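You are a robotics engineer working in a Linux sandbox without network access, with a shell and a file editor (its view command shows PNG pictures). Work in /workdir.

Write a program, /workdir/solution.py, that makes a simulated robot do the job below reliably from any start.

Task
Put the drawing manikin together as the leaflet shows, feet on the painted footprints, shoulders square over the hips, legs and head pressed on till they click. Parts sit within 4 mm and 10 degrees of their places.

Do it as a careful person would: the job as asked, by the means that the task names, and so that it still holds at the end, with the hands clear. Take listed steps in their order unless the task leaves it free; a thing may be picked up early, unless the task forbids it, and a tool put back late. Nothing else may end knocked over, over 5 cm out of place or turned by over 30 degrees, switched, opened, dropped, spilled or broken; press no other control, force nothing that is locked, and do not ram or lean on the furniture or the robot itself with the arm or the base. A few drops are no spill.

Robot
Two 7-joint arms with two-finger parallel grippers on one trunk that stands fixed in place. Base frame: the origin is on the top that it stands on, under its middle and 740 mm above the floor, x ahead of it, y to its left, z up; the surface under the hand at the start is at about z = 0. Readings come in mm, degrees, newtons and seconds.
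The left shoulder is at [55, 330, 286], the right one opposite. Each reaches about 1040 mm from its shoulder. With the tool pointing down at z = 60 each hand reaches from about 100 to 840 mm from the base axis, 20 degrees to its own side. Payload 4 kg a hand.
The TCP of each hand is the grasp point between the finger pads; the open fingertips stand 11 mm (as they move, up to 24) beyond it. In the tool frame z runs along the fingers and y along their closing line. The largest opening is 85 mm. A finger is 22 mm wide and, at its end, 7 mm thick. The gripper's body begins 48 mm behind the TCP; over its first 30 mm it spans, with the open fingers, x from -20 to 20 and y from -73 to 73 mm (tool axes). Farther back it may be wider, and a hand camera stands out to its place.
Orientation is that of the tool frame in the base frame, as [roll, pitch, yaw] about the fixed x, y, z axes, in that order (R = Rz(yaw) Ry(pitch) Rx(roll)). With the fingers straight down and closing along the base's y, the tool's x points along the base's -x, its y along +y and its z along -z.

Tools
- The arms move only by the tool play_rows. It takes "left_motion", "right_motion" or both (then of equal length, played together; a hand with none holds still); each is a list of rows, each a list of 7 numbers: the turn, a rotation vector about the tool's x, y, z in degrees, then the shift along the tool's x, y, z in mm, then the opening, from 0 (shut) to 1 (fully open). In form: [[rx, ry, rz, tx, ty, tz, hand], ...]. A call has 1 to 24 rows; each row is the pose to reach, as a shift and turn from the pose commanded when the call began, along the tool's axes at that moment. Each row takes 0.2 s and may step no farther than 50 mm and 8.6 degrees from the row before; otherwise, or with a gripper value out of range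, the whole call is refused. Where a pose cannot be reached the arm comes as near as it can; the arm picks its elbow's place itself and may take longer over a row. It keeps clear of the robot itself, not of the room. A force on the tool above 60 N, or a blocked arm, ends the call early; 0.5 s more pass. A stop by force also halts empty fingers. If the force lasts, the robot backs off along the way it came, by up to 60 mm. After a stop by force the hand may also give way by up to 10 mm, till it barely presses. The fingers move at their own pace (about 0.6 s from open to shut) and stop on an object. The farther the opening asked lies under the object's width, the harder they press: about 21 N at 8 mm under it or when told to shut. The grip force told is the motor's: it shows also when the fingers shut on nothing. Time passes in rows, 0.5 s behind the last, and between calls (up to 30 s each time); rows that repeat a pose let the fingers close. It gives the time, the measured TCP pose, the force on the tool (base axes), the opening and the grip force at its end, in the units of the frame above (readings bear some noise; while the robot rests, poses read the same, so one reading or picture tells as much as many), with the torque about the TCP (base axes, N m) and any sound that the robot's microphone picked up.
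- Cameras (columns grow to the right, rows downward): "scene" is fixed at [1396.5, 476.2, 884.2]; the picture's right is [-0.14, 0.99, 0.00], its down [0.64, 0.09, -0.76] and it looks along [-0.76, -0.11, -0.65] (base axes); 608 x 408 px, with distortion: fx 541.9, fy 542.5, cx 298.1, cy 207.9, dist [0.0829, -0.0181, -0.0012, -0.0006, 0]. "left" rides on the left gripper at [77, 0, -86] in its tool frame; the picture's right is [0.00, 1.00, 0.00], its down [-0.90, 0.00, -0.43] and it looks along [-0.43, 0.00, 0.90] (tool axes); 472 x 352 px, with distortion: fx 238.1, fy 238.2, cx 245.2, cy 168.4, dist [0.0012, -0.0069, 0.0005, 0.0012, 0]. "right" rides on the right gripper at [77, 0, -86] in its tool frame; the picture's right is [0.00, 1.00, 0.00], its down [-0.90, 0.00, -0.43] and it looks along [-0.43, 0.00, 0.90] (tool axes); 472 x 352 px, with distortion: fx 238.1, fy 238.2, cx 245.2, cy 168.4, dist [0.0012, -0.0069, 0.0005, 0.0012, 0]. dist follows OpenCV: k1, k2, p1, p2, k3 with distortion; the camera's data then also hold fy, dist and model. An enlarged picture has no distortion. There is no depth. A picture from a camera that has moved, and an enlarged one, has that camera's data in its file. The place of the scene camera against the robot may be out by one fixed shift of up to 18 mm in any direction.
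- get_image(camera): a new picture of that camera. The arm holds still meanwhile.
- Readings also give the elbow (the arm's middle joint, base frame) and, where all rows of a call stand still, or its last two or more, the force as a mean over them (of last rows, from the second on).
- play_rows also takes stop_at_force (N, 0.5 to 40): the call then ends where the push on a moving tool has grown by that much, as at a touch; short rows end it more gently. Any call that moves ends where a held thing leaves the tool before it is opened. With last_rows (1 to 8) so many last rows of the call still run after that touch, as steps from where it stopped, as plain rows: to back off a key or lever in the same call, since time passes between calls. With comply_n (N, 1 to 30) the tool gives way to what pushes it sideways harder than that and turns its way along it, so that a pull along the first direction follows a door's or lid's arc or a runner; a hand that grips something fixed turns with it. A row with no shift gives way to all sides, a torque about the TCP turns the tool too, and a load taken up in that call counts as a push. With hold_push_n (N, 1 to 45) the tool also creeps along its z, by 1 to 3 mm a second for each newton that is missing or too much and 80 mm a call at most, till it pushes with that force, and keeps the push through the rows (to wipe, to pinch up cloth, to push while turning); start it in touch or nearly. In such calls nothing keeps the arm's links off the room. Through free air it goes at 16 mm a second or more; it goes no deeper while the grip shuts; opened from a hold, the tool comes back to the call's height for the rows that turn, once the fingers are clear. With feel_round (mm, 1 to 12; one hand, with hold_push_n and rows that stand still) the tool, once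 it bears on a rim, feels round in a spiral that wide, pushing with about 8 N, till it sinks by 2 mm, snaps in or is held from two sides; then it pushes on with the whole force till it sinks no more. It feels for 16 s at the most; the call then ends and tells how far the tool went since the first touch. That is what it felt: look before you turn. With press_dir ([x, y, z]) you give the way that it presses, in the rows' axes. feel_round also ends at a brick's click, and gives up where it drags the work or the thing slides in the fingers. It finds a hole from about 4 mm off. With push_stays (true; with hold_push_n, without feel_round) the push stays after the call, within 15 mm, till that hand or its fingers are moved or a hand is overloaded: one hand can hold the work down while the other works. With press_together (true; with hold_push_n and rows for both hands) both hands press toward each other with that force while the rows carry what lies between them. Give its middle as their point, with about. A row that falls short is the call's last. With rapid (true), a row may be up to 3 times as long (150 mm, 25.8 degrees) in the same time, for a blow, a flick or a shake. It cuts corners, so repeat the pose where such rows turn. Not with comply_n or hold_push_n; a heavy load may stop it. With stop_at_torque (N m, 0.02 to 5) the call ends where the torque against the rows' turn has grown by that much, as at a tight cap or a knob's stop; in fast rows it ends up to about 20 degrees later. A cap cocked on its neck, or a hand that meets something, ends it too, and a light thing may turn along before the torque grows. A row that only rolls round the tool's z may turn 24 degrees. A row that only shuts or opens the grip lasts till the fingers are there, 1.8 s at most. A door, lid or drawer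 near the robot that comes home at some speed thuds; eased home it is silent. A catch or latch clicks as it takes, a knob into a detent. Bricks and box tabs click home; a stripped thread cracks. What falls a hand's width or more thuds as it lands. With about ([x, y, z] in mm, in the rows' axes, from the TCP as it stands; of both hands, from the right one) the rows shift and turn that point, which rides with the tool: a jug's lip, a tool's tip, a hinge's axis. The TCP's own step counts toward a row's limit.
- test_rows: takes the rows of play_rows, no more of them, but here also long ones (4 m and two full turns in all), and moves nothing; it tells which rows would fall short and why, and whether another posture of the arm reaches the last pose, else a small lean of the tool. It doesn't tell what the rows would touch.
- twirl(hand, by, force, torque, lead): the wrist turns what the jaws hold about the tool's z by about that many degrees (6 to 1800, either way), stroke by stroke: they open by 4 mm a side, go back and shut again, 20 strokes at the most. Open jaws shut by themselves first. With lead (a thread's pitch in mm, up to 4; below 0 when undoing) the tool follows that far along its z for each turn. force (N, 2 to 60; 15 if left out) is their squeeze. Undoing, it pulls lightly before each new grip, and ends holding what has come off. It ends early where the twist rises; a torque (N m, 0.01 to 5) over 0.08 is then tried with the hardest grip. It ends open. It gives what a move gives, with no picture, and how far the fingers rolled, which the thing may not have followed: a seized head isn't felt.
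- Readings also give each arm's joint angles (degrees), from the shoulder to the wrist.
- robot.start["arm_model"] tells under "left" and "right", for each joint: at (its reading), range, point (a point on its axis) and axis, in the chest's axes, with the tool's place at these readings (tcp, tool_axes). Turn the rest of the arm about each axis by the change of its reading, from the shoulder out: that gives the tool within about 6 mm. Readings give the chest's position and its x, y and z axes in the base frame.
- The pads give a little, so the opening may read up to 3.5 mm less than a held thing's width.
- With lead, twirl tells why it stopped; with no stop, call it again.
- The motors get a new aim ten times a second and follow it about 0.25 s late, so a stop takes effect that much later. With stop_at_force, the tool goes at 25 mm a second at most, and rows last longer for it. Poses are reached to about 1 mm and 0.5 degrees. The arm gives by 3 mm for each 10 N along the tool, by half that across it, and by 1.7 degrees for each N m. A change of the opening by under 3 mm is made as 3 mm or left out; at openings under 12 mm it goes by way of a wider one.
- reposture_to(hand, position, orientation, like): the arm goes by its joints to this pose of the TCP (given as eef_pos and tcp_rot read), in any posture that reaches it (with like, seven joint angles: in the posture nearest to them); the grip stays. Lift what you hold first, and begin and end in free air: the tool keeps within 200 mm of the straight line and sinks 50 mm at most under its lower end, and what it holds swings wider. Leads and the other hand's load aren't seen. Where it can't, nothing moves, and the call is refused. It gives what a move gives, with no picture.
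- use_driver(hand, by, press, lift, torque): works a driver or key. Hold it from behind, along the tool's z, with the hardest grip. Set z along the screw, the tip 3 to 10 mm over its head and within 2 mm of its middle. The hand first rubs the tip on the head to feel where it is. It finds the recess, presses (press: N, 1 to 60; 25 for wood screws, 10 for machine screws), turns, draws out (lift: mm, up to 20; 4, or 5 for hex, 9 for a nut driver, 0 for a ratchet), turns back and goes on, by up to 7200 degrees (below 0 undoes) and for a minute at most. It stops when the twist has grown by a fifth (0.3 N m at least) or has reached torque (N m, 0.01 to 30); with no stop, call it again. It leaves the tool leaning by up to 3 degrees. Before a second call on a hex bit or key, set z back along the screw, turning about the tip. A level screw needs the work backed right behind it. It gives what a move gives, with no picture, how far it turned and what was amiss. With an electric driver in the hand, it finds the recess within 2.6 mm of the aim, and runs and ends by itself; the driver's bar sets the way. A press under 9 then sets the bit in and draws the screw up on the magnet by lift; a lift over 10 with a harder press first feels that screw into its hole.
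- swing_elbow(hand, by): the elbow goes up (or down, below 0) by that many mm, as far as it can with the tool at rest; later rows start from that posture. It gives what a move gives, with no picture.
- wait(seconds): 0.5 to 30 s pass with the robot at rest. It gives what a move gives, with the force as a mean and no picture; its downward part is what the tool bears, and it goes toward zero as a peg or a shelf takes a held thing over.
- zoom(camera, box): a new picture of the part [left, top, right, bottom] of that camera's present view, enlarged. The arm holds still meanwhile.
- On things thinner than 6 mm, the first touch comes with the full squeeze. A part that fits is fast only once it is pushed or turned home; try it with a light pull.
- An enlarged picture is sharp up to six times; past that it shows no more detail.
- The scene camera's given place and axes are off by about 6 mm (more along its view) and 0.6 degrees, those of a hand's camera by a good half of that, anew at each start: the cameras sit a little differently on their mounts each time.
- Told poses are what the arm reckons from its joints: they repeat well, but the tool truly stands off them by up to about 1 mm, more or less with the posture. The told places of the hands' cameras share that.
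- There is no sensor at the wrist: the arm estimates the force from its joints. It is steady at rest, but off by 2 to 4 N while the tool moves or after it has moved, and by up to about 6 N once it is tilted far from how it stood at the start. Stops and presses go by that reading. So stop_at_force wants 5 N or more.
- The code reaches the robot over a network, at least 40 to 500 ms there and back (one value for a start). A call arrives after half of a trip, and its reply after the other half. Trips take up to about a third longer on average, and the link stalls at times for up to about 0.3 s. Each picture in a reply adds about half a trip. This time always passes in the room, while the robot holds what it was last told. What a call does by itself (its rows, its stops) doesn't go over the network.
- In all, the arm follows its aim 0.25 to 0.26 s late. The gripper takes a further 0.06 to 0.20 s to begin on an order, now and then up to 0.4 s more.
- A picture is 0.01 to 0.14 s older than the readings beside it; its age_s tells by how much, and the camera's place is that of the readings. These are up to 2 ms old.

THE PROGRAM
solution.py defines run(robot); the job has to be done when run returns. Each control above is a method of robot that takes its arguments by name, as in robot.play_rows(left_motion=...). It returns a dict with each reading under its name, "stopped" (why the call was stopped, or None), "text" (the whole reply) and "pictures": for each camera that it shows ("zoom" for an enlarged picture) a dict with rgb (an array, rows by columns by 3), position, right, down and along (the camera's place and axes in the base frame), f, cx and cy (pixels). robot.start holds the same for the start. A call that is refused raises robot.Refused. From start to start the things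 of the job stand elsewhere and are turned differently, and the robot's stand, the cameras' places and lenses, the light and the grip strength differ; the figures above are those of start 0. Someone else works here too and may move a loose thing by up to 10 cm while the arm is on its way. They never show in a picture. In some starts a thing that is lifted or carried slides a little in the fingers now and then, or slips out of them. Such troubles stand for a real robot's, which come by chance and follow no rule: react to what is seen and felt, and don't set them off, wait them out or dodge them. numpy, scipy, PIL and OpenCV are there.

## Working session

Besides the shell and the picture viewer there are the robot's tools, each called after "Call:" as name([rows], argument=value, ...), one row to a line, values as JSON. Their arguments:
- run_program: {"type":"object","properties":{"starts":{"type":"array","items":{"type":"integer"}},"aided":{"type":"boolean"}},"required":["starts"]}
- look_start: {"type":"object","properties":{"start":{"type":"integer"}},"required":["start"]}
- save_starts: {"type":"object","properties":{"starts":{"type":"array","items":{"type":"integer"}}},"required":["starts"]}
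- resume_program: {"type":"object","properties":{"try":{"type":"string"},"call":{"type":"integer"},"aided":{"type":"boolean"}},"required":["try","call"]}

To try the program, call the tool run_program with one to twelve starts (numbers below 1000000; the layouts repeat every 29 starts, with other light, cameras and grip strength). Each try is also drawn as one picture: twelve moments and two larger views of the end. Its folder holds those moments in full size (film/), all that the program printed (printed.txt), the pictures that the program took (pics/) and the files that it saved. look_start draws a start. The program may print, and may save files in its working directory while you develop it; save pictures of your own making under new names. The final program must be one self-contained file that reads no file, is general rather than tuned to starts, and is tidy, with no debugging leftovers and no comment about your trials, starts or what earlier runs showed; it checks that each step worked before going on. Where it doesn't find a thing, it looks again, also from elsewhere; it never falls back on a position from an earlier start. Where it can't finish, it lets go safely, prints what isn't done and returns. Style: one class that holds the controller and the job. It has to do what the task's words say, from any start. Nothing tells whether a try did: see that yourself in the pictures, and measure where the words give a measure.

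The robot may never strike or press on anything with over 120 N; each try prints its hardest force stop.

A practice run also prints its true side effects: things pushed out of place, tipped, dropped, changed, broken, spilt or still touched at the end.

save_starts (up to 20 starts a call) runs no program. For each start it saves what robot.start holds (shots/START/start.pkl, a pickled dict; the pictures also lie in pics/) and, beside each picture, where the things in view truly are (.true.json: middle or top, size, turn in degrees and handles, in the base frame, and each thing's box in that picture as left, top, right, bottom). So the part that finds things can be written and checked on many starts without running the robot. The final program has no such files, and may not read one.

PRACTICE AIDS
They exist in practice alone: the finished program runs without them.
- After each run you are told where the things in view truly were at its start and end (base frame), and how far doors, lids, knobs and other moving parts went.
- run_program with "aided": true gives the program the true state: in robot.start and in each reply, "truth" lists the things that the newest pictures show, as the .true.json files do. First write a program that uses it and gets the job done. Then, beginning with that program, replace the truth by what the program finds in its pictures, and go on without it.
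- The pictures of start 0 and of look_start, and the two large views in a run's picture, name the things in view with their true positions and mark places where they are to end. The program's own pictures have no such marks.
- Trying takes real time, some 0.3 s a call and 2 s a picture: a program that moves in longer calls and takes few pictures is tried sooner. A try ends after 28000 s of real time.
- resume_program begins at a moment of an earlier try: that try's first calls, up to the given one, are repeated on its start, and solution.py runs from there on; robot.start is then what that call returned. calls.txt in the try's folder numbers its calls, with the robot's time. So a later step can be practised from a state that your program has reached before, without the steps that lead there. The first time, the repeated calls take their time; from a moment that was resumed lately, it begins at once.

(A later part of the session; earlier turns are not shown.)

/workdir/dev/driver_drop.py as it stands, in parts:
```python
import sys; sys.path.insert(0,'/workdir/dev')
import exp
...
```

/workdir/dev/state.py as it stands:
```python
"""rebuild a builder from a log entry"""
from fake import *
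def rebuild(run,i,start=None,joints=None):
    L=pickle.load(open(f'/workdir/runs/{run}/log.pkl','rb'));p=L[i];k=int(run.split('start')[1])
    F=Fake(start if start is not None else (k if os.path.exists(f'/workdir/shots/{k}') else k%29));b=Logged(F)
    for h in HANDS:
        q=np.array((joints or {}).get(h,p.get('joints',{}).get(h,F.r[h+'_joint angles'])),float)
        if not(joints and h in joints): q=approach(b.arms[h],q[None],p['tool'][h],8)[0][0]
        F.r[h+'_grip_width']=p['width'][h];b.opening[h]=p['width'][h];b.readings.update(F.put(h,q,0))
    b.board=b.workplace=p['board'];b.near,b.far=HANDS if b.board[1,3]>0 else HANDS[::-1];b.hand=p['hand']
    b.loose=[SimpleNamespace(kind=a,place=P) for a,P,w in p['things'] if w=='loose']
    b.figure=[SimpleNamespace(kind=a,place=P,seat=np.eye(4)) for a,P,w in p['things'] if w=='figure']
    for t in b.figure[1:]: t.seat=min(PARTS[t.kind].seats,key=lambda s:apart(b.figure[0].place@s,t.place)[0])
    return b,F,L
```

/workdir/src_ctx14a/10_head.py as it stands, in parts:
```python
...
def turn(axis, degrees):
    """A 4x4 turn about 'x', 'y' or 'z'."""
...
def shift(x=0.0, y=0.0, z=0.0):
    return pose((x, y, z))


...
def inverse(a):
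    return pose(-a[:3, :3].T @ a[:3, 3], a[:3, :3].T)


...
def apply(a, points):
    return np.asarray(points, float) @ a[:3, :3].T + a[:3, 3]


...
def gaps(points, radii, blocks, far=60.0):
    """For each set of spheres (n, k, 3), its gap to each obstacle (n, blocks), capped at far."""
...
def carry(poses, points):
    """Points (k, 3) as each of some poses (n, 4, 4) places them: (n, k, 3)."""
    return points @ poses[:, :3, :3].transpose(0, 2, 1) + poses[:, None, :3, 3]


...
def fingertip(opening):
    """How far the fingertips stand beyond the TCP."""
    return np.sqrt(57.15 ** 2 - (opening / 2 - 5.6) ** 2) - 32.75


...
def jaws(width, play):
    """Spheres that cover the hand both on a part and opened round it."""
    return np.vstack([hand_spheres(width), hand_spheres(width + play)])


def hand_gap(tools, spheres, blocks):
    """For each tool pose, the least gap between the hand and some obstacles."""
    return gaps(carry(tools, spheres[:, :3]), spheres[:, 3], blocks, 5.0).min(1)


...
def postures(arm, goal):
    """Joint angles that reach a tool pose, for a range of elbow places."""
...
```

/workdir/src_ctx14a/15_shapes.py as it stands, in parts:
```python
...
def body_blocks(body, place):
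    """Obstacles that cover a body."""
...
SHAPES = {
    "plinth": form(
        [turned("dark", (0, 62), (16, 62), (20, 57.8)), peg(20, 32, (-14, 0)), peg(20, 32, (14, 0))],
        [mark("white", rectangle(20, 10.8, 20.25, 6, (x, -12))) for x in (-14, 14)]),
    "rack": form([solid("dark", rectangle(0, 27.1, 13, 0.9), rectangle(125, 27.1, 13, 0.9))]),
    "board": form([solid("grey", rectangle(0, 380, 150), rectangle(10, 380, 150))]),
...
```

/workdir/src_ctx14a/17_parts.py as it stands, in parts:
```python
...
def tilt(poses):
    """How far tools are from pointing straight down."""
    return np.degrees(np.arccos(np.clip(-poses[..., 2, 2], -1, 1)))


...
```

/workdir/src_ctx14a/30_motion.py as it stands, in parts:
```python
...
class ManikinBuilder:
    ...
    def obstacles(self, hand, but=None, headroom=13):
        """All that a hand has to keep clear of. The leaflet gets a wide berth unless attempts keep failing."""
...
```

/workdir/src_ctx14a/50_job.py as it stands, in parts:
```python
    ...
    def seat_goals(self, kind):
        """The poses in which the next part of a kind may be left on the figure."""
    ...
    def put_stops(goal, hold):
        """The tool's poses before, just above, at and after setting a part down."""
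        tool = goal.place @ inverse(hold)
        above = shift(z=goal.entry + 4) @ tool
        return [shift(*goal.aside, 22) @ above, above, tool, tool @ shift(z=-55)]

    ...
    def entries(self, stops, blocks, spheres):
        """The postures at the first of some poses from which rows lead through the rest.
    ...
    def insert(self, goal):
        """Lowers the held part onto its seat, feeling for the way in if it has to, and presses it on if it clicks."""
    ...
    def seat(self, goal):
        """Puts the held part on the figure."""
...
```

```bash
cd /workdir/runs; for r in 242 257; do echo "== $r"; grep -B7 -A1 'seat of the leg is not' 041_start$r/detail.txt | cut -c1-175 | grep -v "^ *[0-9.]* repo" | head -26; done
```

```text
== 242
 255.6 play r 6  [ 399.  -375.9  270.7] q [-105  -51 -140  136   71   62    9] F [ 0.  -2.9  3.6] w 22.8 28.1 
       fit measure_seat 45 ['plinth'] [ 0.  0. -0.] [0. 0. 0.] 0.0
Trying again: the seat of the leg is not where it was.
 261.6 play r 4  [ 439.6 -291.4  269.8] q [-105  -52 -144  119   62   71   25] F [-0.1 -1.8  3.3] w 22.8 27.8 
       fit measure_seat 47 ['plinth'] [ 0.  0. -0.] [0. 0. 0.] 0.0
Trying again: the seat of the leg is not where it was.
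--
       identify 52 [146. 109.  16.] ['neck'] -> ('neck', array([148.1, 108.4,  16.1]), [0.0, 0.0, 1.0], 2.01) 0.2
       identify 53 [-312. -119.   39.] ['hips'] -> ('hips', array([-311.2, -120.1,   26. ]), [-0.0, -0.0, 1.0], 1.74) 0.2
 286.2 play r 3  [ 464.5 -254.8  370.3] q [-142  -17 -136   79  -12   89   94] F [0.4 0.5 0.2] w 22.8 27.6 
 293.2 play r 2  [ 475.3 -326.2  269.7] q [-110  -53 -141  120   68   65   24] F [ 0.  -2.3  2.2] w 22.8 27.5 
       fit measure_seat 55 ['plinth'] [-0. -0.  0.] [0. 0. 0.] 0.0
Trying again: the seat of the leg is not where it was.
 298.8 play r 8  [ 591.  -327.9  145.9] q [-120  -74 -141  114   91   53   -3] F [-0.1 -2.8  3.8] w 22.8 27.5 
== 257
 129.2 play r 1  [ 807.8 -301.6   26.6] q [-160  -76 -123   42  -49   65 -122] F [ 1.1  1.2 -0.6] w 22.9 34.2 
 134.1 play r 20 {'stop_at_force': 7} [ 808.1 -301.3   62.6] q [-160  -74 -122   40  -48   69 -122] F [ 1.8  0.2 -1.7] w 22.9 33.9 
 142.1 play r 11  [ 711.5 -314.5  370.8] q [-159  -49 -115   34  -40   97 -120] F [ 2.2  1.5 -0.9] w 22.9 34.1 
       fit measure_seat 41 ['plinth'] [-0. -0.  0.] [0. 0. 0.] 0.0
Trying again: the seat of the leg is not where it was.
 157.9 play r 3  [ 439.9 -291.8  270.9] q [-104  -52 -143  119   61   70   26] F [ 6.3 -0.7 -3.8] w 22.3 33.6 
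       fit measure_seat 43 ['plinth'] [-0.  0.  0.] [0. 0. 0.] 0.0
Trying again: the seat of the leg is not where it was.
 173.2 play r 3  [ 463.8 -253.2  301.8] q [-140  -19 -135   89  -14   77   96] F [ 0.7  1.3 -1.3] w 22.3 34.5 
       fit fit_board 44 ['board', 'plinth', 'rack', 'arm', 'arm'] [-0.1  5.1 -0. ] [-0.   0.   0.9] 0.83
       fit fit_board 46 ['board', 'plinth', 'rack', 'arm', 'arm'] [-0.4 -0.1 -0.9] [0. 0. 0.] 0.76
 183.1 play r 22  [ 438.1 -351.4  270.9] q [-110  -50 -143  128   70   66   16] F [ 5.5 -0.3 -2.5] w 22.3 33.9 
       fit measure_seat 49 ['plinth'] [-0. -0.  0.] [0. 0. 0.] 0.0
Trying again: the seat of the leg is not where it was.
 191.6 play r 9  [ 586.7 -394.2  148.5] q [-135  -73 -146   90   58   68   31] F [ 4.1  0.6 -2.5] w 22.3 33.7 
```

```bash
cd /workdir/runs; grep -B34 -A14 "can't be brought to its place" 041_start258/detail.txt | cut -c1-165 | head -60;  echo; grep -B9 -A7 "can't be brought to its place" 041_start236/detail.txt | cut -c1-165
```

```text
 408.2 play r 20 {'stop_at_force': 7} [ 668.6 -349.6   94.9] q [158 -57 141  67  35  68  65] F [-1.9  0.3 -1.6] w 33.6 38.6 
 415.6 play r 9  [ 638.6 -348.6  369.8] q [163 -44 137  36  30 106  74] F [-1.4  2.4 -1.1] w 33.6 38.8 
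 417.9 repo r 0  [ 530.7 -378.6  375.7] q [134 -40 103  64  33 102  88] F [ 1.7  0.1 -0.2] w 33.6 38.3 
 420.0 repo r 0  [ 396.3 -380.9  370.5] q [105 -32  75  93  31  95 106] F [-0.9  1.2 -2.1] w 33.6 38.1 
 421.1 play r 3  [ 397.7 -380.9  308.9] q [106 -35  78 102  34  86 103] F [-0.1 -0.4  1.4] w 33.6 39.4 
       fit measure_seat 121 ['hips', 'ball'] [-0.8 -0.3  0.1] [ 0.1 -0.   0.1] 0.77
 424.0 play r 3  [ 429.6 -350.2  296.8] q [116 -35  86 100  35  84  99] F [-0.6  0.4 -0.4] w 33.6 38.4 
       fit measure_seat 123 ['hips', 'ball'] [0.2 0.2 0.6] [ 0.  -0.   0.5] 0.76
       fit measure_seat 123 ['hips', 'ball'] [-0.3  0.2 -0. ] [ 0.  -0.  -0.2] 0.81
 428.5 play r 6 {'stop_at_force': 8} [ 429.3 -349.9  274.5] q [117 -37  87 103  37  81  98] F [-1.   1.9 -0.1] w 33.6 38.3 
 430.9 play r 9 {'stop_at_force': 7} [ 429.3 -349.1  257.5] q [118 -38  89 105  38  79  97] F [-1.9 -0.8  2.6] w 33.6 38.3 
 431.8 play r 1  [ 429.2 -349.4  256.3] q [118 -38  89 105  38  79  97] F [-1.4 -0.4  0.7] w 40.4 0.0 
 433.2 play r 4  [ 428.9 -349.7  312.1] q [116 -35  85  97  35  87 100] F [-1.1  1.2 -1.2] w 40.4 0.0 
       fit measure_seat 124 ['hips', 'ball'] [ 0.3  0.1 -0. ] [ 0.  0. -0.] 0.83
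       fit inspect 124 ['chest'] [ 0.1 -0.2 -1.2] [0.2 0.5 0.1] 0.8
===== grip arm 2 ('cost', 103, 'width', 18.8, 'at', array([20.5,  0. , 14.3]), 'z', array([ 0., -0., -1.]), 'y', array([ 0., -1.,  0.]), 'tilt', 3) 12.6
 448.4 play r 2  [ 429.1 -349.6  311.8] q [117 -35  85  97  35  87 100] F [-1.1  1.2 -1.1] w 33.2 0.1 
 451.1 repo r 0  [ 288.1 -284.3  364.9] q [ 80 -30  42 110  17  84 109] F [1.7 1.1 0.2] w 33.2 0.1 
 453.7 repo r 0  [ 150.9 -236.5  315. ] q [ 46 -25   0 123   0  82 116] F [ 1.5 -0.1  0.6] w 33.2 0.0 
 456.1 repo r 0  [ 152.7 -216.6  301.7] q [  8 -26 -22 124 -10  80 120] F [-0.6  0.5  1.1] w 33.2 0.1 
 458.8 repo r 0  [ 186.4 -177.7  310.5] q [-35 -33 -46 117 -21  86 129] F [-1.3  0.3  0.3] w 33.2 0.2 
 460.1 play r 4  [ 186.5 -178.5  233.1] q [-39 -32 -56 129 -25  71 131] F [-1.9 -0.1  0.4] w 33.2 0.1 
       fit confirm 126 ['arm'] [-0.7  1.5  0.3] [-0.5 -0.  -0.2] 0.59
===== grip arm 2 ('cost', 45, 'width', 18.8, 'at', array([20.5,  0. ,  5.3]), 'z', array([ 0., -0., -1.]), 'y', array([ 0., -1.,  0.]), 'tilt', 3) 5.3
 466.1 play r 2  [ 185.5 -176.6  210.1] q [-42 -32 -62 132 -27  66 130] F [-0.6  1.4  1.5] w 33.2 0.0 
       fit confirm 127 ['arm'] [-0.   0.1  0.1] [-0.  -0.   0.1] 0.56
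 472.8 play r 15 {'stop_at_force': 9} [ 188.5 -178.7  139.6] q [-57 -30 -82 140 -36  49 136] F [-1.   0.6 -0.6] w 33.2 0.1 
 473.9 play r 1  [ 188.6 -178.5  139.8] q [-56 -30 -81 141 -36  49 136] F [-0.1  0.5 -0.5] w 18.4 38.9 
 478.5 play r 20 {'stop_at_force': 7} [ 188.8 -178.8  175.9] q [-47 -30 -70 136 -30  57 132] F [-0.4  1.3 -1.5] w 18.4 39.0 
 483.0 play r 5  [ 189.  -178.8  309.4] q [-35 -33 -47 117 -21  85 129] F [0.  0.4 0.3] w 18.4 39.0 
 485.4 repo r 0  [ 305.7 -209.9  370.7] q [-71 -23 -67  97 -18  92 140] F [-1.9  0.7 -1.9] w 18.4 39.1 
 488.1 repo r 0  [ 392.2 -313.3  440.7] q [-114  -19  -86   78  -19  103  159] F [-1.1  0.6  1.2] w 18.4 38.8 
 489.6 play r 5  [ 391.7 -313.   300.5] q [-115  -19  -94  102  -20   77  160] F [-0.9  2.5 -0.4] w 18.4 38.3 
       fit measure_seat 129 ['chest'] [ 0.9 -0.1 -0.1] [ 0.  -0.  -0.2] 0.92
Trying again: the arm can't be brought to its place.
Trying again: there is no way to the arm's seat.
Trying again: there is no way to the arm's seat.
Trying again: there is no way to the arm's seat.
Trying again: there is no way to the arm's seat.
Trying again: there is no way to the arm's seat.
Trying again: there is no way to the arm's seat.
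Trying again: there is no way to the arm's seat.
Trying again: there is no way to the arm's seat.
 497.9 play r 7  [ 433.7 -169.7  156.5] q [-116  -35 -117  108  -34   56  164] F [-0.9 -0.6  1. ] w 18.4 39.1 
 500.9 play r 11 {'stop_at_force': 6} [ 435.1 -170.9  127. ] q [-119  -36 -124  110  -35   51  165] F [-0.7 -0.4  3. ] w 18.4 38.8 ["stopped in row 11 (right hand): 
 501.9 play r 1  [ 435.1 -170.8  126.9] q [-119  -37 -123  110  -35   51  164] F [ 0. -1.  1.] w 25.2 0.1 
 503.4 play r 4  [ 431.9 -167.7  182.2] q [-114  -32 -118  105  -29   59  159] F [-1.2  0.8 -1.8] w 25.2 0.2 
===== grip arm 2 ('cost', 67, 'width', 18.8, 'at', array([20.5, -0. , 14.3]), 'z', array([ 0.,  0., -1.]), 'y', array([0., 1., 0.]), 'tilt', 3) 4.5
 513.6 play r 5  [ 432.1 -168.4  309.5] q [-109  -24 -111   90  -20   78  152] F [ 0.1  1.4 -0.3] w 25.2 0.1 

 526.6 repo r 0  [ 265.4 -338.1  372.1] q [-71 -23 -40 106 -14  92 146] F [-1.6 -0.4 -0.1] w 18.2 34.9 
 528.6 repo r 0  [ 322.9 -240.7  440.3] q [-69 -15 -64  85 -13 100 141] F [-1.9  0.2 -0.9] w 18.2 35.4 
 530.4 play r 5  [ 321.9 -240.3  300.6] q [-73 -17 -72 110 -16  75 144] F [-1.1 -0.6 -0.6] w 18.2 35.0 
 532.5 repo r 0  [ 322.5 -240.3  369.4] q [-69 -18 -64  99 -15  88 144] F [-1.3 -1.2 -1. ] w 18.2 34.6 
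 533.9 play r 3  [ 322.2 -240.6  301.3] q [-74 -17 -72 109 -16  76 144] F [-2.6 -0.6 -0.3] w 18.2 34.4 
 536.0 repo r 0  [ 322.6 -239.9  369.8] q [-70 -17 -65  98 -15  89 144] F [-1.2 -1.  -1.9] w 18.2 34.8 
 537.3 play r 3  [ 322.8 -241.3  301.2] q [-74 -17 -72 110 -16  76 144] F [-1.9 -1.1 -1.7] w 18.2 35.1 
 539.4 repo r 0  [ 322.1 -240.5  369.9] q [-69 -18 -64  99 -15  88 144] F [-0.6 -0.8  0.1] w 18.2 34.8 
 540.8 play r 3  [ 322.6 -240.7  300.9] q [-74 -17 -72 109 -16  76 144] F [-0.6 -0.4 -0.3] w 18.2 34.9 
Trying again: the arm can't be brought to its place.
 550.2 repo r 0  [ 345.8 -173.7  328.3] q [-82 -19 -88  99 -18  81 100] F [-1.2 -0.9 -0.1] w 18.2 35.0 
 553.2 repo r 0  [354.1 -99.6 346.1] q [ -90  -23 -100   88  -22   88   60] F [-0.4 -1.5 -0.5] w 18.2 34.9 
 556.3 repo r 0  [ 385.5 -173.2  393.7] q [-99 -23 -92  82 -23  97  18] F [-2.   1.3 -2.4] w 18.2 34.2 
 559.4 repo r 0  [ 393.7 -251.   440.1] q [-109  -22  -86   76  -24  105  -25] F [-0.9  0.5  0.3] w 18.2 34.4 
 561.1 play r 5  [ 393.3 -251.3  315.7] q [-107  -26  -88   98  -27   85  -20] F [-0.4 -0.8 -0.3] w 18.2 34.4 
       fit measure_seat 96 ['chest'] [-0.5 -0.7 -0.7] [ 0.1 -0.  -0.2] 0.86
 566.9 play r 11  [ 396.5 -314.9  300.2] q [-118  -24  -91  101  -25   81  -12] F [-2.4 -0.6 -0.1] w 18.2 34.7 
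```

```bash
cd /workdir/dev; cat > /tmp/s5.py <<'E'
import sys; sys.path.insert(0,'/workdir/dev')
from state import *
b,F,L=rebuild('041_start258',129)
for i in (128,129):
    P=[p for k,p,w in L[i]['things'] if w=='held'][0];H=inverse(L[i]['tool']['right'])@P
    print(i,L[i]['tag'],apply(H,(20.5,0,-4)),Rotation.from_matrix(H[:3,:3]).as_matrix().round(2).tolist())
b.held=SimpleNamespace(kind='arm',hand='right',hold=H,place=P)
bl=b.obstacles('right');sp=jaws(18.4,PUT_PLAY)
for g in b.seat_goals('arm'):
    st=b.put_stops(g,H);print('tilt',tilt(st[0]).round(),'handgap',hand_gap(np.array(st),sp,bl),len(postures(b.arms['right'],st[0])),len(b.entries(st,bl,sp)))
    G=gaps(carry(np.array(st[2:3]),sp[:,:3]),sp[:,3],bl)[0];i=G.argmin();print(i,len(bl),G[i],apply(inverse(b.figure[0].place),bl[i].place[:3,3]),bl[i].half,bl[i].corner)
E
OMP_NUM_THREADS=1 python3 /tmp/s5.py; python3 show.py ../runs/041_start258/log.pkl '[127,128,129]' 3 1; grep -n -A12 '"arm"' ../src/15_shapes.py | head -30
```

```text
128 look_at [-0.3 -0.   9.1] [[1.0, 0.0, -0.0], [0.0, -1.0, 0.0], [-0.0, -0.0, -1.0]]
129 bring_over [-0.3 -0.1  9. ] [[0.95, 0.3, -0.02], [0.3, -0.95, 0.0], [-0.01, -0.01, -1.0]]
tilt 1.0 handgap [ 5.  -0.6 -0.6  5. ] 23 0
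52 54 -0.6291873860830912 [ -0.9   0.2 224.2] [12.   0.7 25.5] 16.23988554403622
tilt 1.0 handgap [ 5.  -0.7 -0.6  5. ] 23 0
52 54 -0.6291873860830202 [ -0.9   0.2 224.2] [12.   0.7 25.5] 16.23988554403622
155:    "arm": form([
156-        turned("dark", (6.1, 4), (2.55, 8), (-2, 9.35), (-4.1, 9.4), (-7.4, 9), (-11.5, 7.5), at=(20.5, 0)),
157-        turned("light", (-11.5, 7.6), (-25.9, 8), (-48.4, 6), at=(20.5, 0)),
158-        turned("dark", (-48.4, 4.3), (-50.2, 6.1), (-54.8, 6.1), (-56.5, 4.3), at=(20.5, 0)),
159-        turned("light", (-56.5, 6.05), (-66.4, 6.6), (-89.5, 4.2), at=(20.5, 0)),
160-        solid("light", *(oval(z, a, b, at=(20.5, 0)) for z, a, b in
161-                         ((-89.5, 2.5, 3.35), (-97.6, 4, 6.7), (-106.8, 3.6, 6), (-112.7, 1.8, 3)))),
162-        solid("steel", *(rectangle(z, 9.5, 3.7, at=(8.25, 0)) for z in (0, 3.3))),
163-        solid("steel", *(rectangle(z, 1.25, 3.7) for z in (-10, 0)))]),
164-    "neck": form([turned("dark", *mirrored(12, (0, 6.5), (1, 7.5)))], bore(12)),
165-    "head": form([turned("light", (0, 6.8), (4, 9.6), (11, 12.3), (19.5, 13.5), (23.5, 13.3), (28.5, 12.1),
166-                         (33.7, 8.9), (36.4, 4))],
167-                 [mark("crease", oval(28.5, 12.1)), mark("crease", oval(33.7, 8.9)), mark("hole", oval(1.3, 3.3), -1.4)]),
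```

View /tmp/a.png

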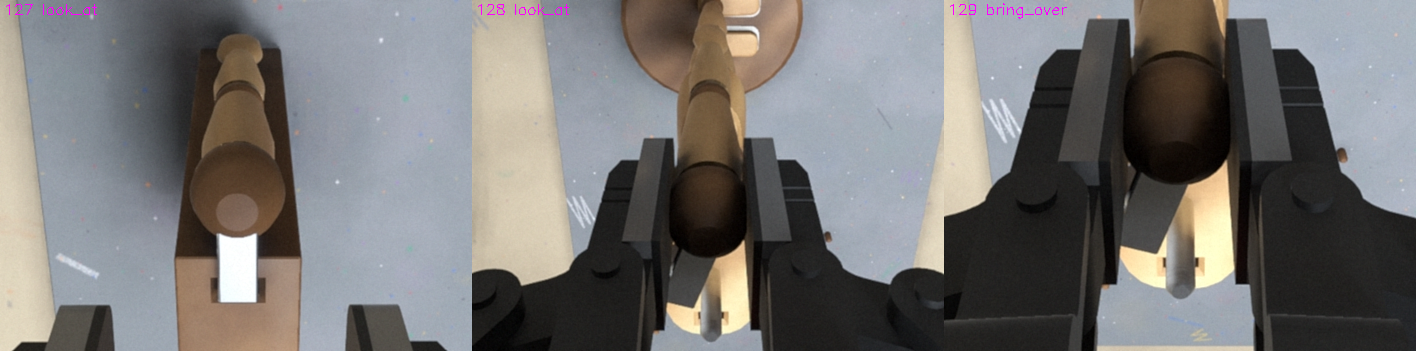

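```bash
cd /workdir/dev; sed -n 1,146p ../src/15_shapes.py | grep -n -A22 'def body_blocks' ; grep -n -A3 '"chest"' ../src/15_shapes.py; cat > /tmp/s6.py <<'E'
import sys; sys.path.insert(0,'/workdir/dev')
from fake import *
C=shift(z=198.4);seat=PARTS['arm'].seats[0];bl=body_blocks(SHAPES['chest'],C);pl=SHAPES['chest'].pieces[0].planes
w=18.4
for depth in (6,8,11,15):
  out=[]
  for roll in (0,10,18,27):
    T=seat@shift(20.5,0,-4)@turn('z',roll)@turn('x',180)@shift(0,0,depth-fingertip(w))
    m=hand_gap(T[None],jaws(w,PUT_PLAY),bl)[0]
    P=np.array([(x,s*(o/2+y),fingertip(o)-z) for x in (-11,11) for s in (-1,1) for o in (w,w+7) for y in np.linspace(0,7,8) for z in range(0,25)])
    Q=apply(inverse(C)@T,P);out.append((roll,round(float(m),1),round(float((Q@pl[:,:3].T+pl[:,3]).max(1).min()),1)))
  print(depth,out)
E
python3 /tmp/s6.py
```

```text
63:def body_blocks(body, place):
64-    """Obstacles that cover a body."""
65-    blocks = []
66-    for piece in body.pieces:
67-        low, high = piece.points.min(0), piece.points.max(0)
68-        half, middle = (high - low) / 2, (high + low) / 2
69-        cut = half[0] + half[1] - np.abs(piece.points - middle)[:, :2].sum(1).max()
70-        blocks.append(block(place @ pose(middle), half, min(cut / 0.586, *half[:2])))
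71-    return blocks
72-
73-
74-def body_spheres(body, place):
75-    """Spheres (x, y, z, radius) that fill a body."""
76-    spheres = []
77-    for piece in body.pieces:
78-        low, high = piece.points.min(0), piece.points.max(0)
79-        radius = max((high - low).min() / 2, 2.0)
80-        spans = np.maximum(high - low - 2 * radius, 0)
81-        steps = [m + np.linspace(-s, s, int(np.ceil(s / radius - 0.1)) + 1) / 2 for m, s in zip((low + high) / 2, spans)]
82-        spheres += [(*centre, radius) for centre in apply(place, np.stack(np.meshgrid(*steps), -1).reshape(-1, 3))]
83-    return np.array(spheres)
84-
85-
151:    "chest": form([lofted((0, 15.4, 10.2), (3, 19.95, 11.9), (22.3, 26, 15.65), (36.3, 28.3, 16.9), (48, 28.3, 16.7),
152-                          (51, 26.4, 15.7)), peg(51, 73.3)],
153-                  [mark("hole", rectangle(49.55, 1.65, 4.15, at=(x, 0)), 1.55) for x in (-19.1, 19.1)]
154-                  + [mark("crease", oval(51, 26.4, 15.7, SQUARISH))]),
6 [(0, 3.7, 2.1), (10, 1.1, -0.1), (18, -0.9, -1.6), (27, -3.0, -3.3)]
8 [(0, 3.7, 2.1), (10, 1.1, -0.1), (18, -0.9, -1.6), (27, -3.0, -3.3)]
11 [(0, 3.7, 2.1), (10, 1.1, -0.1), (18, -0.9, -1.6), (27, -3.0, -3.3)]
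15 [(0, 3.7, 2.1), (10, 1.1, -0.1), (18, -0.9, -1.6), (27, -3.0, -3.3)]
```

```bash
cd /workdir/runs; awk '/ 503.4 play/{f=1} f' 041_start258/detail.txt | grep -E 'Trying|identify.*arm|fit confirm|=====|stopped|fit inspect.*arm' | cut -c1-168 | head -75
```

```text
===== grip arm 2 ('cost', 67, 'width', 18.8, 'at', array([20.5, -0. , 14.3]), 'z', array([ 0.,  0., -1.]), 'y', array([0., 1., 0.]), 'tilt', 3) 4.5
Trying again: the arm finds no way there.
===== grip arm 2 ('cost', 86, 'width', 18.8, 'at', array([20.5,  0. , 14.3]), 'z', array([ 0., -0., -1.]), 'y', array([ 0., -1.,  0.]), 'tilt', 3) 7.8
       fit confirm 131 ['arm'] [-0.3  2.3  0.5] [ 0.4  0.2 -0.5] 0.69
===== grip arm 2 ('cost', 80, 'width', 18.8, 'at', array([24.5,  0. , 12.3]), 'z', array([ 0., -0., -1.]), 'y', array([ 0., -1.,  0.]), 'tilt', 3) 6.2
       fit confirm 132 ['arm'] [ 0.1 -0.5  0.7] [-0.   0.1  0.4] 0.51
       fit inspect 137 ['arm'] [ 0.   0.2 -1. ] [ 0.1 -0.1  0.1] 0.53
       fit inspect 137 ['arm'] [  0.2   0.2 -10.7] [ 0.1 -0.1  0.1] 0.51
===== grip arm 1 ('cost', 27, 'width', 18.8, 'at', array([20.5, -0. ,  5.3]), 'z', array([ 0.,  0., -1.]), 'y', array([0., 1., 0.]), 'tilt', 3) 3.9
       identify 141 [181. -91.  20.] [] -> ('arm', array([190.7, -90.3,  18.5]), [-0.85, 0.53, 0.01], 1.64) 6.5
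       fit confirm 142 ['arm'] [ 0.1 -2.2 -0.1] [-0.2  1.4 -0. ] 0.06
Trying again: the arm is not where it was.
===== grip arm 36 ('cost', 237, 'width', 13, 'at', array([  4.2,  10.2, -56.9]), 'z', array([ 0.8, -0.5, -0.3]), 'y', array([0.5, 0.8, 0. ]), 'tilt', 15) 3.0
       identify 144 [183. -91.  18.] ['arm'] -> ('arm', array([189.6, -89.2,  18.5]), [-0.85, 0.52, 0.01], 1.81) 6.3
       fit confirm 145 ['arm'] [-0.3  0.3 -0. ] [-0.   0.  -0.1] 0.91
===== grip arm 36 ('cost', 217, 'width', 13, 'at', array([  4.1,  10. , -56.9]), 'z', array([ 0.8, -0.5, -0.3]), 'y', array([0.5, 0.9, 0. ]), 'tilt', 15) 1.6
       fit confirm 146 ['arm'] [0.4 0.3 1.5] [ 1.2  0.5 -0.4] 0.71
Trying again: the arm is turned otherwise than it seemed.
===== grip arm 1 None 1.8
===== grip arm 24 ('cost', 196, 'width', 18.8, 'at', array([ 4.2, -0.4, -4. ]), 'z', array([ 1.,  0., -0.]), 'y', array([-0.,  1.,  0.]), 'tilt', 1) 6.5
       identify 148 [182. -91.  20.] ['arm'] -> ('arm', array([190.5, -90.2,  18.3]), [-1.0, -0.01, 0.02], 1.73) 3.8
       fit confirm 150 ['arm'] [-0.3  0.1 -0.3] [-0.4 -0.2 -0. ] 0.82
===== grip arm 1 None 2.5
===== grip arm 24 ('cost', 187, 'width', 18.8, 'at', array([ 2.2, -0.2, -4. ]), 'z', array([ 1.,  0., -0.]), 'y', array([-0.,  1.,  0.]), 'tilt', 1) 2.2
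       fit confirm 151 ['arm'] [ 0.3 -0.4  0.5] [0.6 0.6 0.3] 0.82
 666.7 play r 11 {'stop_at_force': 6} [ 422.5 -143.8   37.5] q [-116  -55 -116  112  -62   57  -34] F [1.1 1.2 1. ] w 18.8 39.0 ["stopped in row 11 (right hand): the fo
===== grip arm 36 ('cost', 230, 'width', 13, 'at', array([  1.3,  -0.2, -56.9]), 'z', array([ 1. ,  0. , -0.3]), 'y', array([-0.,  1.,  0.]), 'tilt', 14) 3.0
       identify 154 [113. -97.  19.] ['arm'] -> ('arm', array([119.6, -98.7,  18.5]), [-0.84, -0.54, -0.0], 1.83) 4.8
       fit confirm 155 ['arm'] [-0.2 -0.1  0.1] [-0.2  0.5  0. ] 0.9
===== grip arm 36 ('cost', 218, 'width', 13, 'at', array([  4.2, -10.1, -56.9]), 'z', array([ 0.8,  0.5, -0.3]), 'y', array([-0.5,  0.8,  0. ]), 'tilt', 15) 3.7
       fit confirm 156 ['arm'] [-0.   0.1 -0.1] [1.3 1.9 0.5] 0.67
Trying again: the arm is turned otherwise than it seemed.
===== grip arm 36 ('cost', 276, 'width', 13, 'at', array([  1.3,  -0.9, -56.9]), 'z', array([ 1. ,  0. , -0.3]), 'y', array([-0.,  1.,  0.]), 'tilt', 13) 2.4
       identify 159 [112. -96.  18.] ['arm'] -> ('arm', array([119.6, -99.1,  18.5]), [-0.85, -0.53, -0.01], 1.81) 5.1
       fit confirm 161 ['arm'] [-0.  -0.1  0.1] [0.1 0.2 0. ] 0.9
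===== grip arm 36 ('cost', 278, 'width', 13, 'at', array([  4.1, -10.1, -56.9]), 'z', array([ 0.8,  0.5, -0.3]), 'y', array([-0.5,  0.9,  0. ]), 'tilt', 16) 1.7
       fit confirm 162 ['arm'] [-0.4 -0.4  2.1] [2.  1.2 0.6] 0.68
Trying again: the arm is turned otherwise than it seemed.
===== grip arm 1 ('cost', 176, 'width', 18.8, 'at', array([36. , -2.4,  0.2]), 'z', array([-1. ,  0.1, -0.3]), 'y', array([-0.2, -1. ,  0. ]), 'tilt', 13) 3.2
       identify 165 [112. -96.  20.] ['arm'] -> ('arm', array([119.7, -98.7,  18.2]), [-1.0, -0.03, 0.04], 1.74) 7.2
       fit confirm 166 ['arm'] [-0.1 -0.1 -0.5] [-0.1 -0.1  0. ] 0.86
===== grip arm 1 None 1.4
===== grip arm 24 ('cost', 185, 'width', 18.8, 'at', array([ 2.2, -0.6, -4. ]), 'z', array([ 1.,  0., -0.]), 'y', array([-0.,  1.,  0.]), 'tilt', 2) 1.6
       fit confirm 167 ['arm'] [0.1 0.2 0.8] [ 0.3  0.7 -0.1] 0.82
===== grip arm 36 ('cost', 348, 'width', 13, 'at', array([  1.3,  -0.6, -56.9]), 'z', array([ 1. ,  0. , -0.3]), 'y', array([-0.,  1.,  0.]), 'tilt', 13) 0.8
       identify 170 [113. -97.  18.] ['arm'] -> ('arm', array([120.1, -99.2,  18.4]), [-0.84, -0.54, 0.01], 1.84) 2.8
       fit confirm 171 ['arm'] [-0.1 -0.1  0. ] [-0.6  0.4 -0.1] 0.91
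===== grip arm 36 ('cost', 338, 'width', 13, 'at', array([  4.2, -10.2, -56.9]), 'z', array([ 0.8,  0.5, -0.3]), 'y', array([-0.5,  0.8,  0. ]), 'tilt', 15) 1.6
       fit confirm 172 ['arm'] [ 0.1 -0.1 -0.2] [1.  1.7 0.4] 0.7
Trying again: the arm is turned otherwise than it seemed.
===== grip arm 36 ('cost', 407, 'width', 13, 'at', array([  1. ,  -3.7, -62. ]), 'z', array([ 1. ,  0.2, -0. ]), 'y', array([-0.2,  1. ,  0. ]), 'tilt', 2) 0.7
       identify 175 [112. -96.  18.] ['arm'] -> ('arm', array([120. , -98.9,  18.5]), [-0.98, -0.19, 0.01], 1.65) 2.2
       fit confirm 177 ['arm'] [0.1 0.1 0.3] [-0.6 -0.1  0.1] 0.81
===== grip arm 36 ('cost', 395, 'width', 13, 'at', array([  2.4,  -3.4, -62. ]), 'z', array([ 1. ,  0.2, -0. ]), 'y', array([-0.2,  1. ,  0. ]), 'tilt', 0) 1.1
       fit confirm 178 ['arm'] [0.4 0.2 1.4] [ 1.2  0.3 -0.5] 0.76
 785.3 play l 20 {'stop_at_force': 7} [ 447.  -196.7   69.5] q [55 60  4 51 -3 69 14] F [ 1.6  0.1 -1.5] w 0.0 30.5 ['stopped in row 19 (left hand): the held thing left
Trying again: the arm has left the fingers.
       fit inspect 179 ['arm'] [-0.  -0.  -0.1] [-0.1  0.5 -0.2] 0.03
       fit inspect 179 ['arm'] [-0. -0.  0.] [-0.2 -0.1 -0.1] 0.04
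       identify 185 [ 90. -90.  20.] [] -> ('arm', array([111. , -97.1,  18.3]), [-0.98, -0.19, -0.02], 1.69) 2.8
===== grip arm 1 None 1.5
===== grip arm 24 ('cost', 191, 'width', 18.8, 'at', array([ 1.1, -3.7, -4. ]), 'z', array([ 1. ,  0.2, -0. ]), 'y', array([-0.2,  1. ,  0. ]), 'tilt', 1) 1.8
       identify 188 [104. -94.  18.] ['arm'] -> ('arm', array([111.2, -97.1,  17.9]), [-0.98, -0.21, 0.02], 1.77) 3.0
       fit confirm 189 ['arm'] [ 0.   0.  -0.4] [-0.1  0.1  0. ] 0.85
===== grip arm 1 None 1.3
===== grip arm 24 ('cost', 181, 'width', 18.8, 'at', array([ 2.6, -3.7, -4. ]), 'z', array([ 1. ,  0.2, -0. ]), 'y', array([-0.2,  1. ,  0. ]), 'tilt', 1) 2.2
       fit confirm 190 ['arm'] [-0.5 -0.4  2.2] [1.3 0.1 0.3] 0.8
 836.1 play r 11 {'stop_at_force': 6} [ 422.2 -143.7   39.6] q [-117  -54 -116  112  -62   58  -33] F [-1.3 -0.7  1.3] w 18.4 38.9 ["stopped in row 11 (right hand): the
===== grip arm 36 ('cost', 468, 'width', 13, 'at', array([  1.7,  -3.9, -56.9]), 'z', array([ 0.9,  0.2, -0.3]), 'y', array([-0.2,  1. ,  0. ]), 'tilt', 14) 1.5
       identify 193 [113. -97.  19.] ['arm'] -> ('arm', array([120.2, -99.5,  18.5]), [-0.85, -0.52, -0.01], 1.82) 2.6
       fit confirm 194 ['arm'] [-0.1 -0.   0. ] [-0.3  0.5 -0.1] 0.88
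===== grip arm 36 ('cost', 458, 'width', 13, 'at', array([  4. ,  -9.8, -56.9]), 'z', array([ 0.8,  0.5, -0.3]), 'y', array([-0.5,  0.9,  0. ]), 'tilt', 16) 1.0
       fit confirm 195 ['arm'] [ 0.  -0.2  0.3] [1.5 2.1 0.6] 0.76
Trying again: the arm is turned otherwise than it seemed.
===== grip arm 36 ('cost', 517, 'width', 13, 'at', array([ 39.6,   1.8, -56.9]), 'z', array([-1. , -0.1, -0.3]), 'y', array([ 0.1, -1. ,  0. ]), 'tilt', 14) 1.0
```

```bash
cd /workdir/dev; python3 show.py ../runs/041_start258/log.pkl '[145,146,150,155,156,166]' 3 1; cat look.py | head -30; sed -n 1,202p ../src/20_vision.py
```

```text
"""draw logged things on logged pictures: look.py run:idx[:kinds] ..."""
from d2 import *
ims=[];C={}
for a in sys.argv[1:]:
    r,i,*k=a.split(':');r=glob.glob(f'/workdir/runs/{r}')[0];L=C.get(r) or C.setdefault(r,pickle.load(open(r+'/log.pkl','rb')));p=L[int(i)]
    sel=[n for n,t in enumerate(p['things']) if k and t[0] in k[0].split(',') and (len(k)<2 or t[2]==k[1])]
    v=lview(p,sel);items=[(joined([SimpleNamespace(kind=p['things'][n][0],place=p['things'][n][1]) for n in sel]),np.eye(4))] if sel else []
    ims.append(draw(v,items,tag=a+(' %.2f'%agreement([v],*items[0]) if sel else '')))
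sheet(ims,3)


# ---------------------------------------------------------------- pictures

# How warmth and brightness tend to drop across the outline of each tone.
EDGE_SIGNS = {"light": (1, 0), "dark": (1, -0.5), "steel": (-0.5, 0), "black": (0, -1), "white": (-1, 1),
              "grey": (-1, 0), "hole": (0, -1), "crease": (0, 0)}


def tints(colours):
    """Log ratios of red to green and of green to blue."""
    return -np.diff(np.log(colours + 4), axis=-1)


def read_view(picture, camera):
    """A picture with its camera's pose; hiders and load will list what stands in the way."""
    image = cv2.GaussianBlur(picture["rgb"].astype(np.float32), (0, 0), 0.8)
    return SimpleNamespace(image=image, camera=camera, f=picture["f"], centre=np.array([picture["cx"], picture["cy"]]),
                           size=np.array(image.shape[1::-1]), hiders=[], load=[])


def shrunk(view, factor):
    image = cv2.resize(view.image, None, fx=factor, fy=factor, interpolation=cv2.INTER_AREA)
    return changed(view, image=image, f=view.f * factor, centre=(view.centre + 0.5) * factor - 0.5,
                   size=np.array(image.shape[1::-1]))


def project(view, points):
    """Pixels and depths of points."""
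    local = (points - view.camera[:3, 3]) @ view.camera[:3, :3]
    depth = np.maximum(local[..., 2], 1.0)
    return local[..., :2] / depth[..., None] * view.f + view.centre, depth


def on_level(view, pixels, height):
    """The points at a height that show at some pixels."""
    rays = (pixels - view.centre) / view.f @ view.camera[:3, :2].T + view.camera[:3, 2]
    return view.camera[:3, 3] + rays * (height - view.camera[2, 3]) / np.minimum(rays[..., 2:], -0.05)


def in_frame(view, pixels, border=0.0):
    return ((pixels >= border) & (pixels <= view.size - 1 - border)).all(-1)


def sample(image, pixels):
    """Values of an image at a two-dimensional array of pixels."""
    return cv2.remap(image, pixels.astype(np.float32), None, cv2.INTER_LINEAR, borderMode=cv2.BORDER_REPLICATE)


def hidden(view, points, body, place, grow):
    """Which points a body, grown by so much, hides from the camera."""
    back = inverse(place)
    eye, points = apply(back, view.camera[:3, 3]), apply(back, points)
    result, rays = np.zeros(len(points), bool), unit(points - eye)
    for piece in body.pieces:
        middle = piece.points.mean(0)
        reach = np.linalg.norm(piece.points - middle, axis=1).max() + abs(grow)
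        open_ones = np.flatnonzero(~result & (np.linalg.norm(np.cross(rays, middle - eye), axis=1) < reach))
        slope = (points[open_ones] - eye) @ piece.planes[:, :3].T
        slope[np.abs(slope) < 1e-9] = 1e-9
        crossing = (grow - piece.planes[:, 3] - piece.planes[:, :3] @ eye) / slope
        enters = np.where(slope < 0, crossing, 0.0).max(1)
        result[open_ones] = enters < np.where(slope > 0, crossing, 1.0).min(1)
    return result


def in_sight(view, points):
    """Which points are in the picture and behind nothing else that is known."""
    pixels, depth = project(view, points)
    seen = in_frame(view, pixels, 3) & (depth > 20)
    for body, place, grow in view.hiders:
        seen[seen] = ~hidden(view, points[seen], body, place, grow)
    return seen


def outline(view, body, place, spacing=1.0):
    """Points on the edges that a body shows, with their pixels, outward normals and piece or mark."""
    found, lifts = [], [np.zeros(3)] * len(body.pieces) + [place[:3, :3] @ m.lift for m in body.marks]
    for owner, item in enumerate(body.pieces + body.marks):
        loop = apply(place, item.points)
        pixels, depth = project(view, loop)
        order = cv2.convexHull(pixels.astype(np.float32), returnPoints=False)[:, 0]
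        loop, pixels, depth = (a[np.r_[order, order[0]]] for a in (loop, pixels, depth))
        sides = np.diff(pixels, axis=0)
        run = np.r_[0, np.cumsum(np.linalg.norm(sides, axis=1) + 1e-6)]
        step = max(3.0, spacing * view.f / depth.mean(), run[-1] / 250)
        stops = np.arange(step / 2, run[-1], step)
        side = np.searchsorted(run, stops) - 1
        share = (stops - run[side]) / np.diff(run)[side]
        share = share * depth[side] / (share * depth[side] + (1 - share) * depth[side + 1])
        points = loop[side] + share[:, None] * (loop[side + 1] - loop[side])
        normals, plain = unit(sides[side])[:, ::-1] * (1, -1), np.ones(len(side), bool)
        if lifts[owner].any():
            sunk = project(view, points + lifts[owner])[0] - project(view, points)[0]
            plain = (sunk * normals).sum(1) > -1.2 * view.f / depth.mean()
            plain &= unit(view.camera[:3, 3] - loop[0]) @ unit(lifts[owner]) > 0.3
        found.append(np.column_stack([points, normals, np.full(len(side), owner)])[plain])
    found = np.vstack(found)
    found = found[in_sight(view, found[:, :3])]
    found = found[~hidden(view, found[:, :3] + np.array(lifts)[found[:, 5].astype(int)], body, place, -0.15)]
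    pixels, depth = project(view, found[:, :3])
    owners, signs = found[:, 5].astype(int), np.array([EDGE_SIGNS[item.tone] for item in body.pieces + body.marks])
    return SimpleNamespace(points=found[:, :3], pixels=pixels, normals=found[:, 3:5], owners=owners,
                           signs=signs[owners], scale=view.f / depth)


def find_edges(view, line, reach):
    """For outline points, how many mm outward the best edge within reach lies, and how far to trust it."""
    span = max(2.5, reach * np.median(line.scale))
    step = max(0.5, span / 14)
    offsets = np.arange(-np.ceil(span / step) - 2, np.ceil(span / step) + 3) * step
    across = line.pixels[:, None] + offsets[:, None] * line.normals[:, None]
    sideways = line.normals[:, None, ::-1] * (1.5, -1.5)
    colours = sum(sample(view.image, across + s * sideways) for s in (-1, 0, 1)) / 3
    drop = colours[:, :-4] - colours[:, 4:] if step < 0.8 else colours[:, 1:-3] - colours[:, 3:-1]
    drop /= 25 + colours.mean((1, 2), keepdims=True)
    tint = tints(colours + 8)
    fading = tint[:, :-4] - tint[:, 4:]
    contrast = np.hypot(np.abs(drop).mean(2), 1.5 * np.linalg.norm(fading, axis=2))
    expected = line.signs[:, :1] * (fading @ (1, 0.5)) / 0.06 + line.signs[:, 1:] * drop.mean(2) / 0.15
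    fitting = (1 + np.clip(expected, -0.85, 2))[:, 1:-1]
    offsets, inner = offsets[3:-3], contrast[:, 1:-1]
    peaks = (inner >= contrast[:, :-2]) & (inner >= contrast[:, 2:])
    merit = peaks * np.sqrt(inner) * fitting * np.exp(-0.5 * (offsets / span) ** 2)
    best, rows = merit.argmax(1), np.arange(len(merit))
    before, top, after = (contrast[rows, best + i] for i in range(3))
    fine = np.clip(0.5 * (after - before) / np.maximum(2 * top - before - after, 1e-6), -0.5, 0.5)
    misses = (offsets[best] + fine * step) / line.scale
    trust = peaks.any(1) * np.clip(top / 0.12 - 0.25, 0, 1) * np.minimum(fitting[rows, best] / 2, 1)
    return misses, trust * in_sight(view, line.points + misses[:, None] * line.normals @ view.camera[:3, :2].T)


def edge_equations(view, body, place, reach):
    """Weighted outline points: how each one's edge moves as the point does, and how far it has to."""
    line = outline(view, body, place, max(1.0, reach / 2))
    if len(line.points) < 3:
        return np.empty((0, 3)), np.empty((0, 3)), np.empty(0)
    misses, trust = find_edges(view, line, reach)
    slant = ((line.pixels - view.centre) * line.normals).sum(1) / view.f
    pulls = np.column_stack([line.normals, -slant]) @ view.camera[:3, :3].T
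    blur = np.hypot(0.12, 0.5 / line.scale)
    weights = np.sqrt(trust) / (1 + (misses / np.maximum(blur, reach / 3)) ** 2) / (3 * blur)
    return line.points, pulls * weights[:, None], misses * weights


def fit(views, body, pivot, doubt, widest=4.0, start=None):
    """The motion that lays a body's outline on the edges in the pictures, sought at first so many mm round it.

    doubt tells how far (mm, degrees) the body may be out along and about the axes of the pose pivot."""
    stiffness = 1 / (np.array(doubt, float) * ((1,) * 3 + (np.pi / 180,) * 3)) ** 2
    pivot = squared(pivot)
    moved = np.eye(4) if start is None else inverse(pivot) @ start @ pivot
    for reach in [*np.geomspace(widest, 0.5, int(3 * np.log(widest / 0.5)) + 2), 0.5]:
        place = pivot @ moved @ inverse(pivot)
        numbers = np.r_[moved[:3, 3], Rotation.from_matrix(moved[:3, :3]).as_rotvec()]
        points, pulls, misses = map(np.concatenate, zip(*(edge_equations(v, body, place, reach) for v in views)))
        pulls = pulls @ pivot[:3, :3]
        rows = np.hstack([pulls, np.cross(apply(inverse(pivot), points) - moved[:3, 3], pulls)])
        step = np.linalg.solve(rows.T @ rows + np.diag(stiffness), rows.T @ misses - stiffness * numbers)
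        moved = pose(moved[:3, 3] + step[:3], Rotation.from_rotvec(step[3:]).as_matrix() @ moved[:3, :3])
    return squared(pivot @ moved @ inverse(pivot))


def on_edges(view, body, place):
    """How many mm of a body's outline a view shows, if that is enough to judge by, and how many of them lie on edges."""
    line = outline(view, body, place)
    each = np.maximum(1.0, 3 / line.scale)
    if each.sum() <= 17:
        return 0.0, 0.0
    misses, trust = find_edges(view, line, 1.2)
    return each.sum(), each @ ((trust > 0.15) & (np.abs(misses) < np.hypot(0.45, 0.9 / line.scale)))


def agreement(views, body, place, expected=0.0):
    """The least share of a body's outline that lies on edges, over the views that show enough of it.

    Of outline that the views were expected to show, in mm, but that is hidden, a third counts as found."""
    shown, found = np.array([on_edges(view, body, place) for view in views]).T
    whole = np.maximum(shown, expected)
    return min((found + (whole - shown) / 3)[shown > 0] / whole[shown > 0], default=0.0)


def evidence(views, body, place):
    """How many mm more of a body's outline lie on edges than off them."""
    return sum(2 * found - shown for shown, found in (on_edges(view, body, place) for view in views))


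def best_fit(views, body, pivot, doubt, reach, enough, others=()):
    """As fit, but tried from other starts too, and anew from all round the result till the agreement is enough.

    Also tells that agreement."""
    nudges = 1.5 * np.vstack([np.diag(doubt), -np.diag(doubt)])
    nudges = pivot @ motions(nudges[np.abs(nudges).max(1) > 3.5]) @ inverse(pivot)
    best, starts = (np.eye(4), -1.0), [np.eye(4), *others]
    expected = [on_edges(view, body, np.eye(4))[0] for view in views]
    while best[1] < enough and starts:
        fits = [fit(views, body, pivot, doubt, reach, start) for start in starts]
        moved, share = max(((m, agreement(views, body, m, expected)) for m in fits), key=lambda pair: pair[1])
        if share < best[1] + 0.04:
            break
        best, starts = (moved, share), [moved @ nudge for nudge in nudges]
    return best
```

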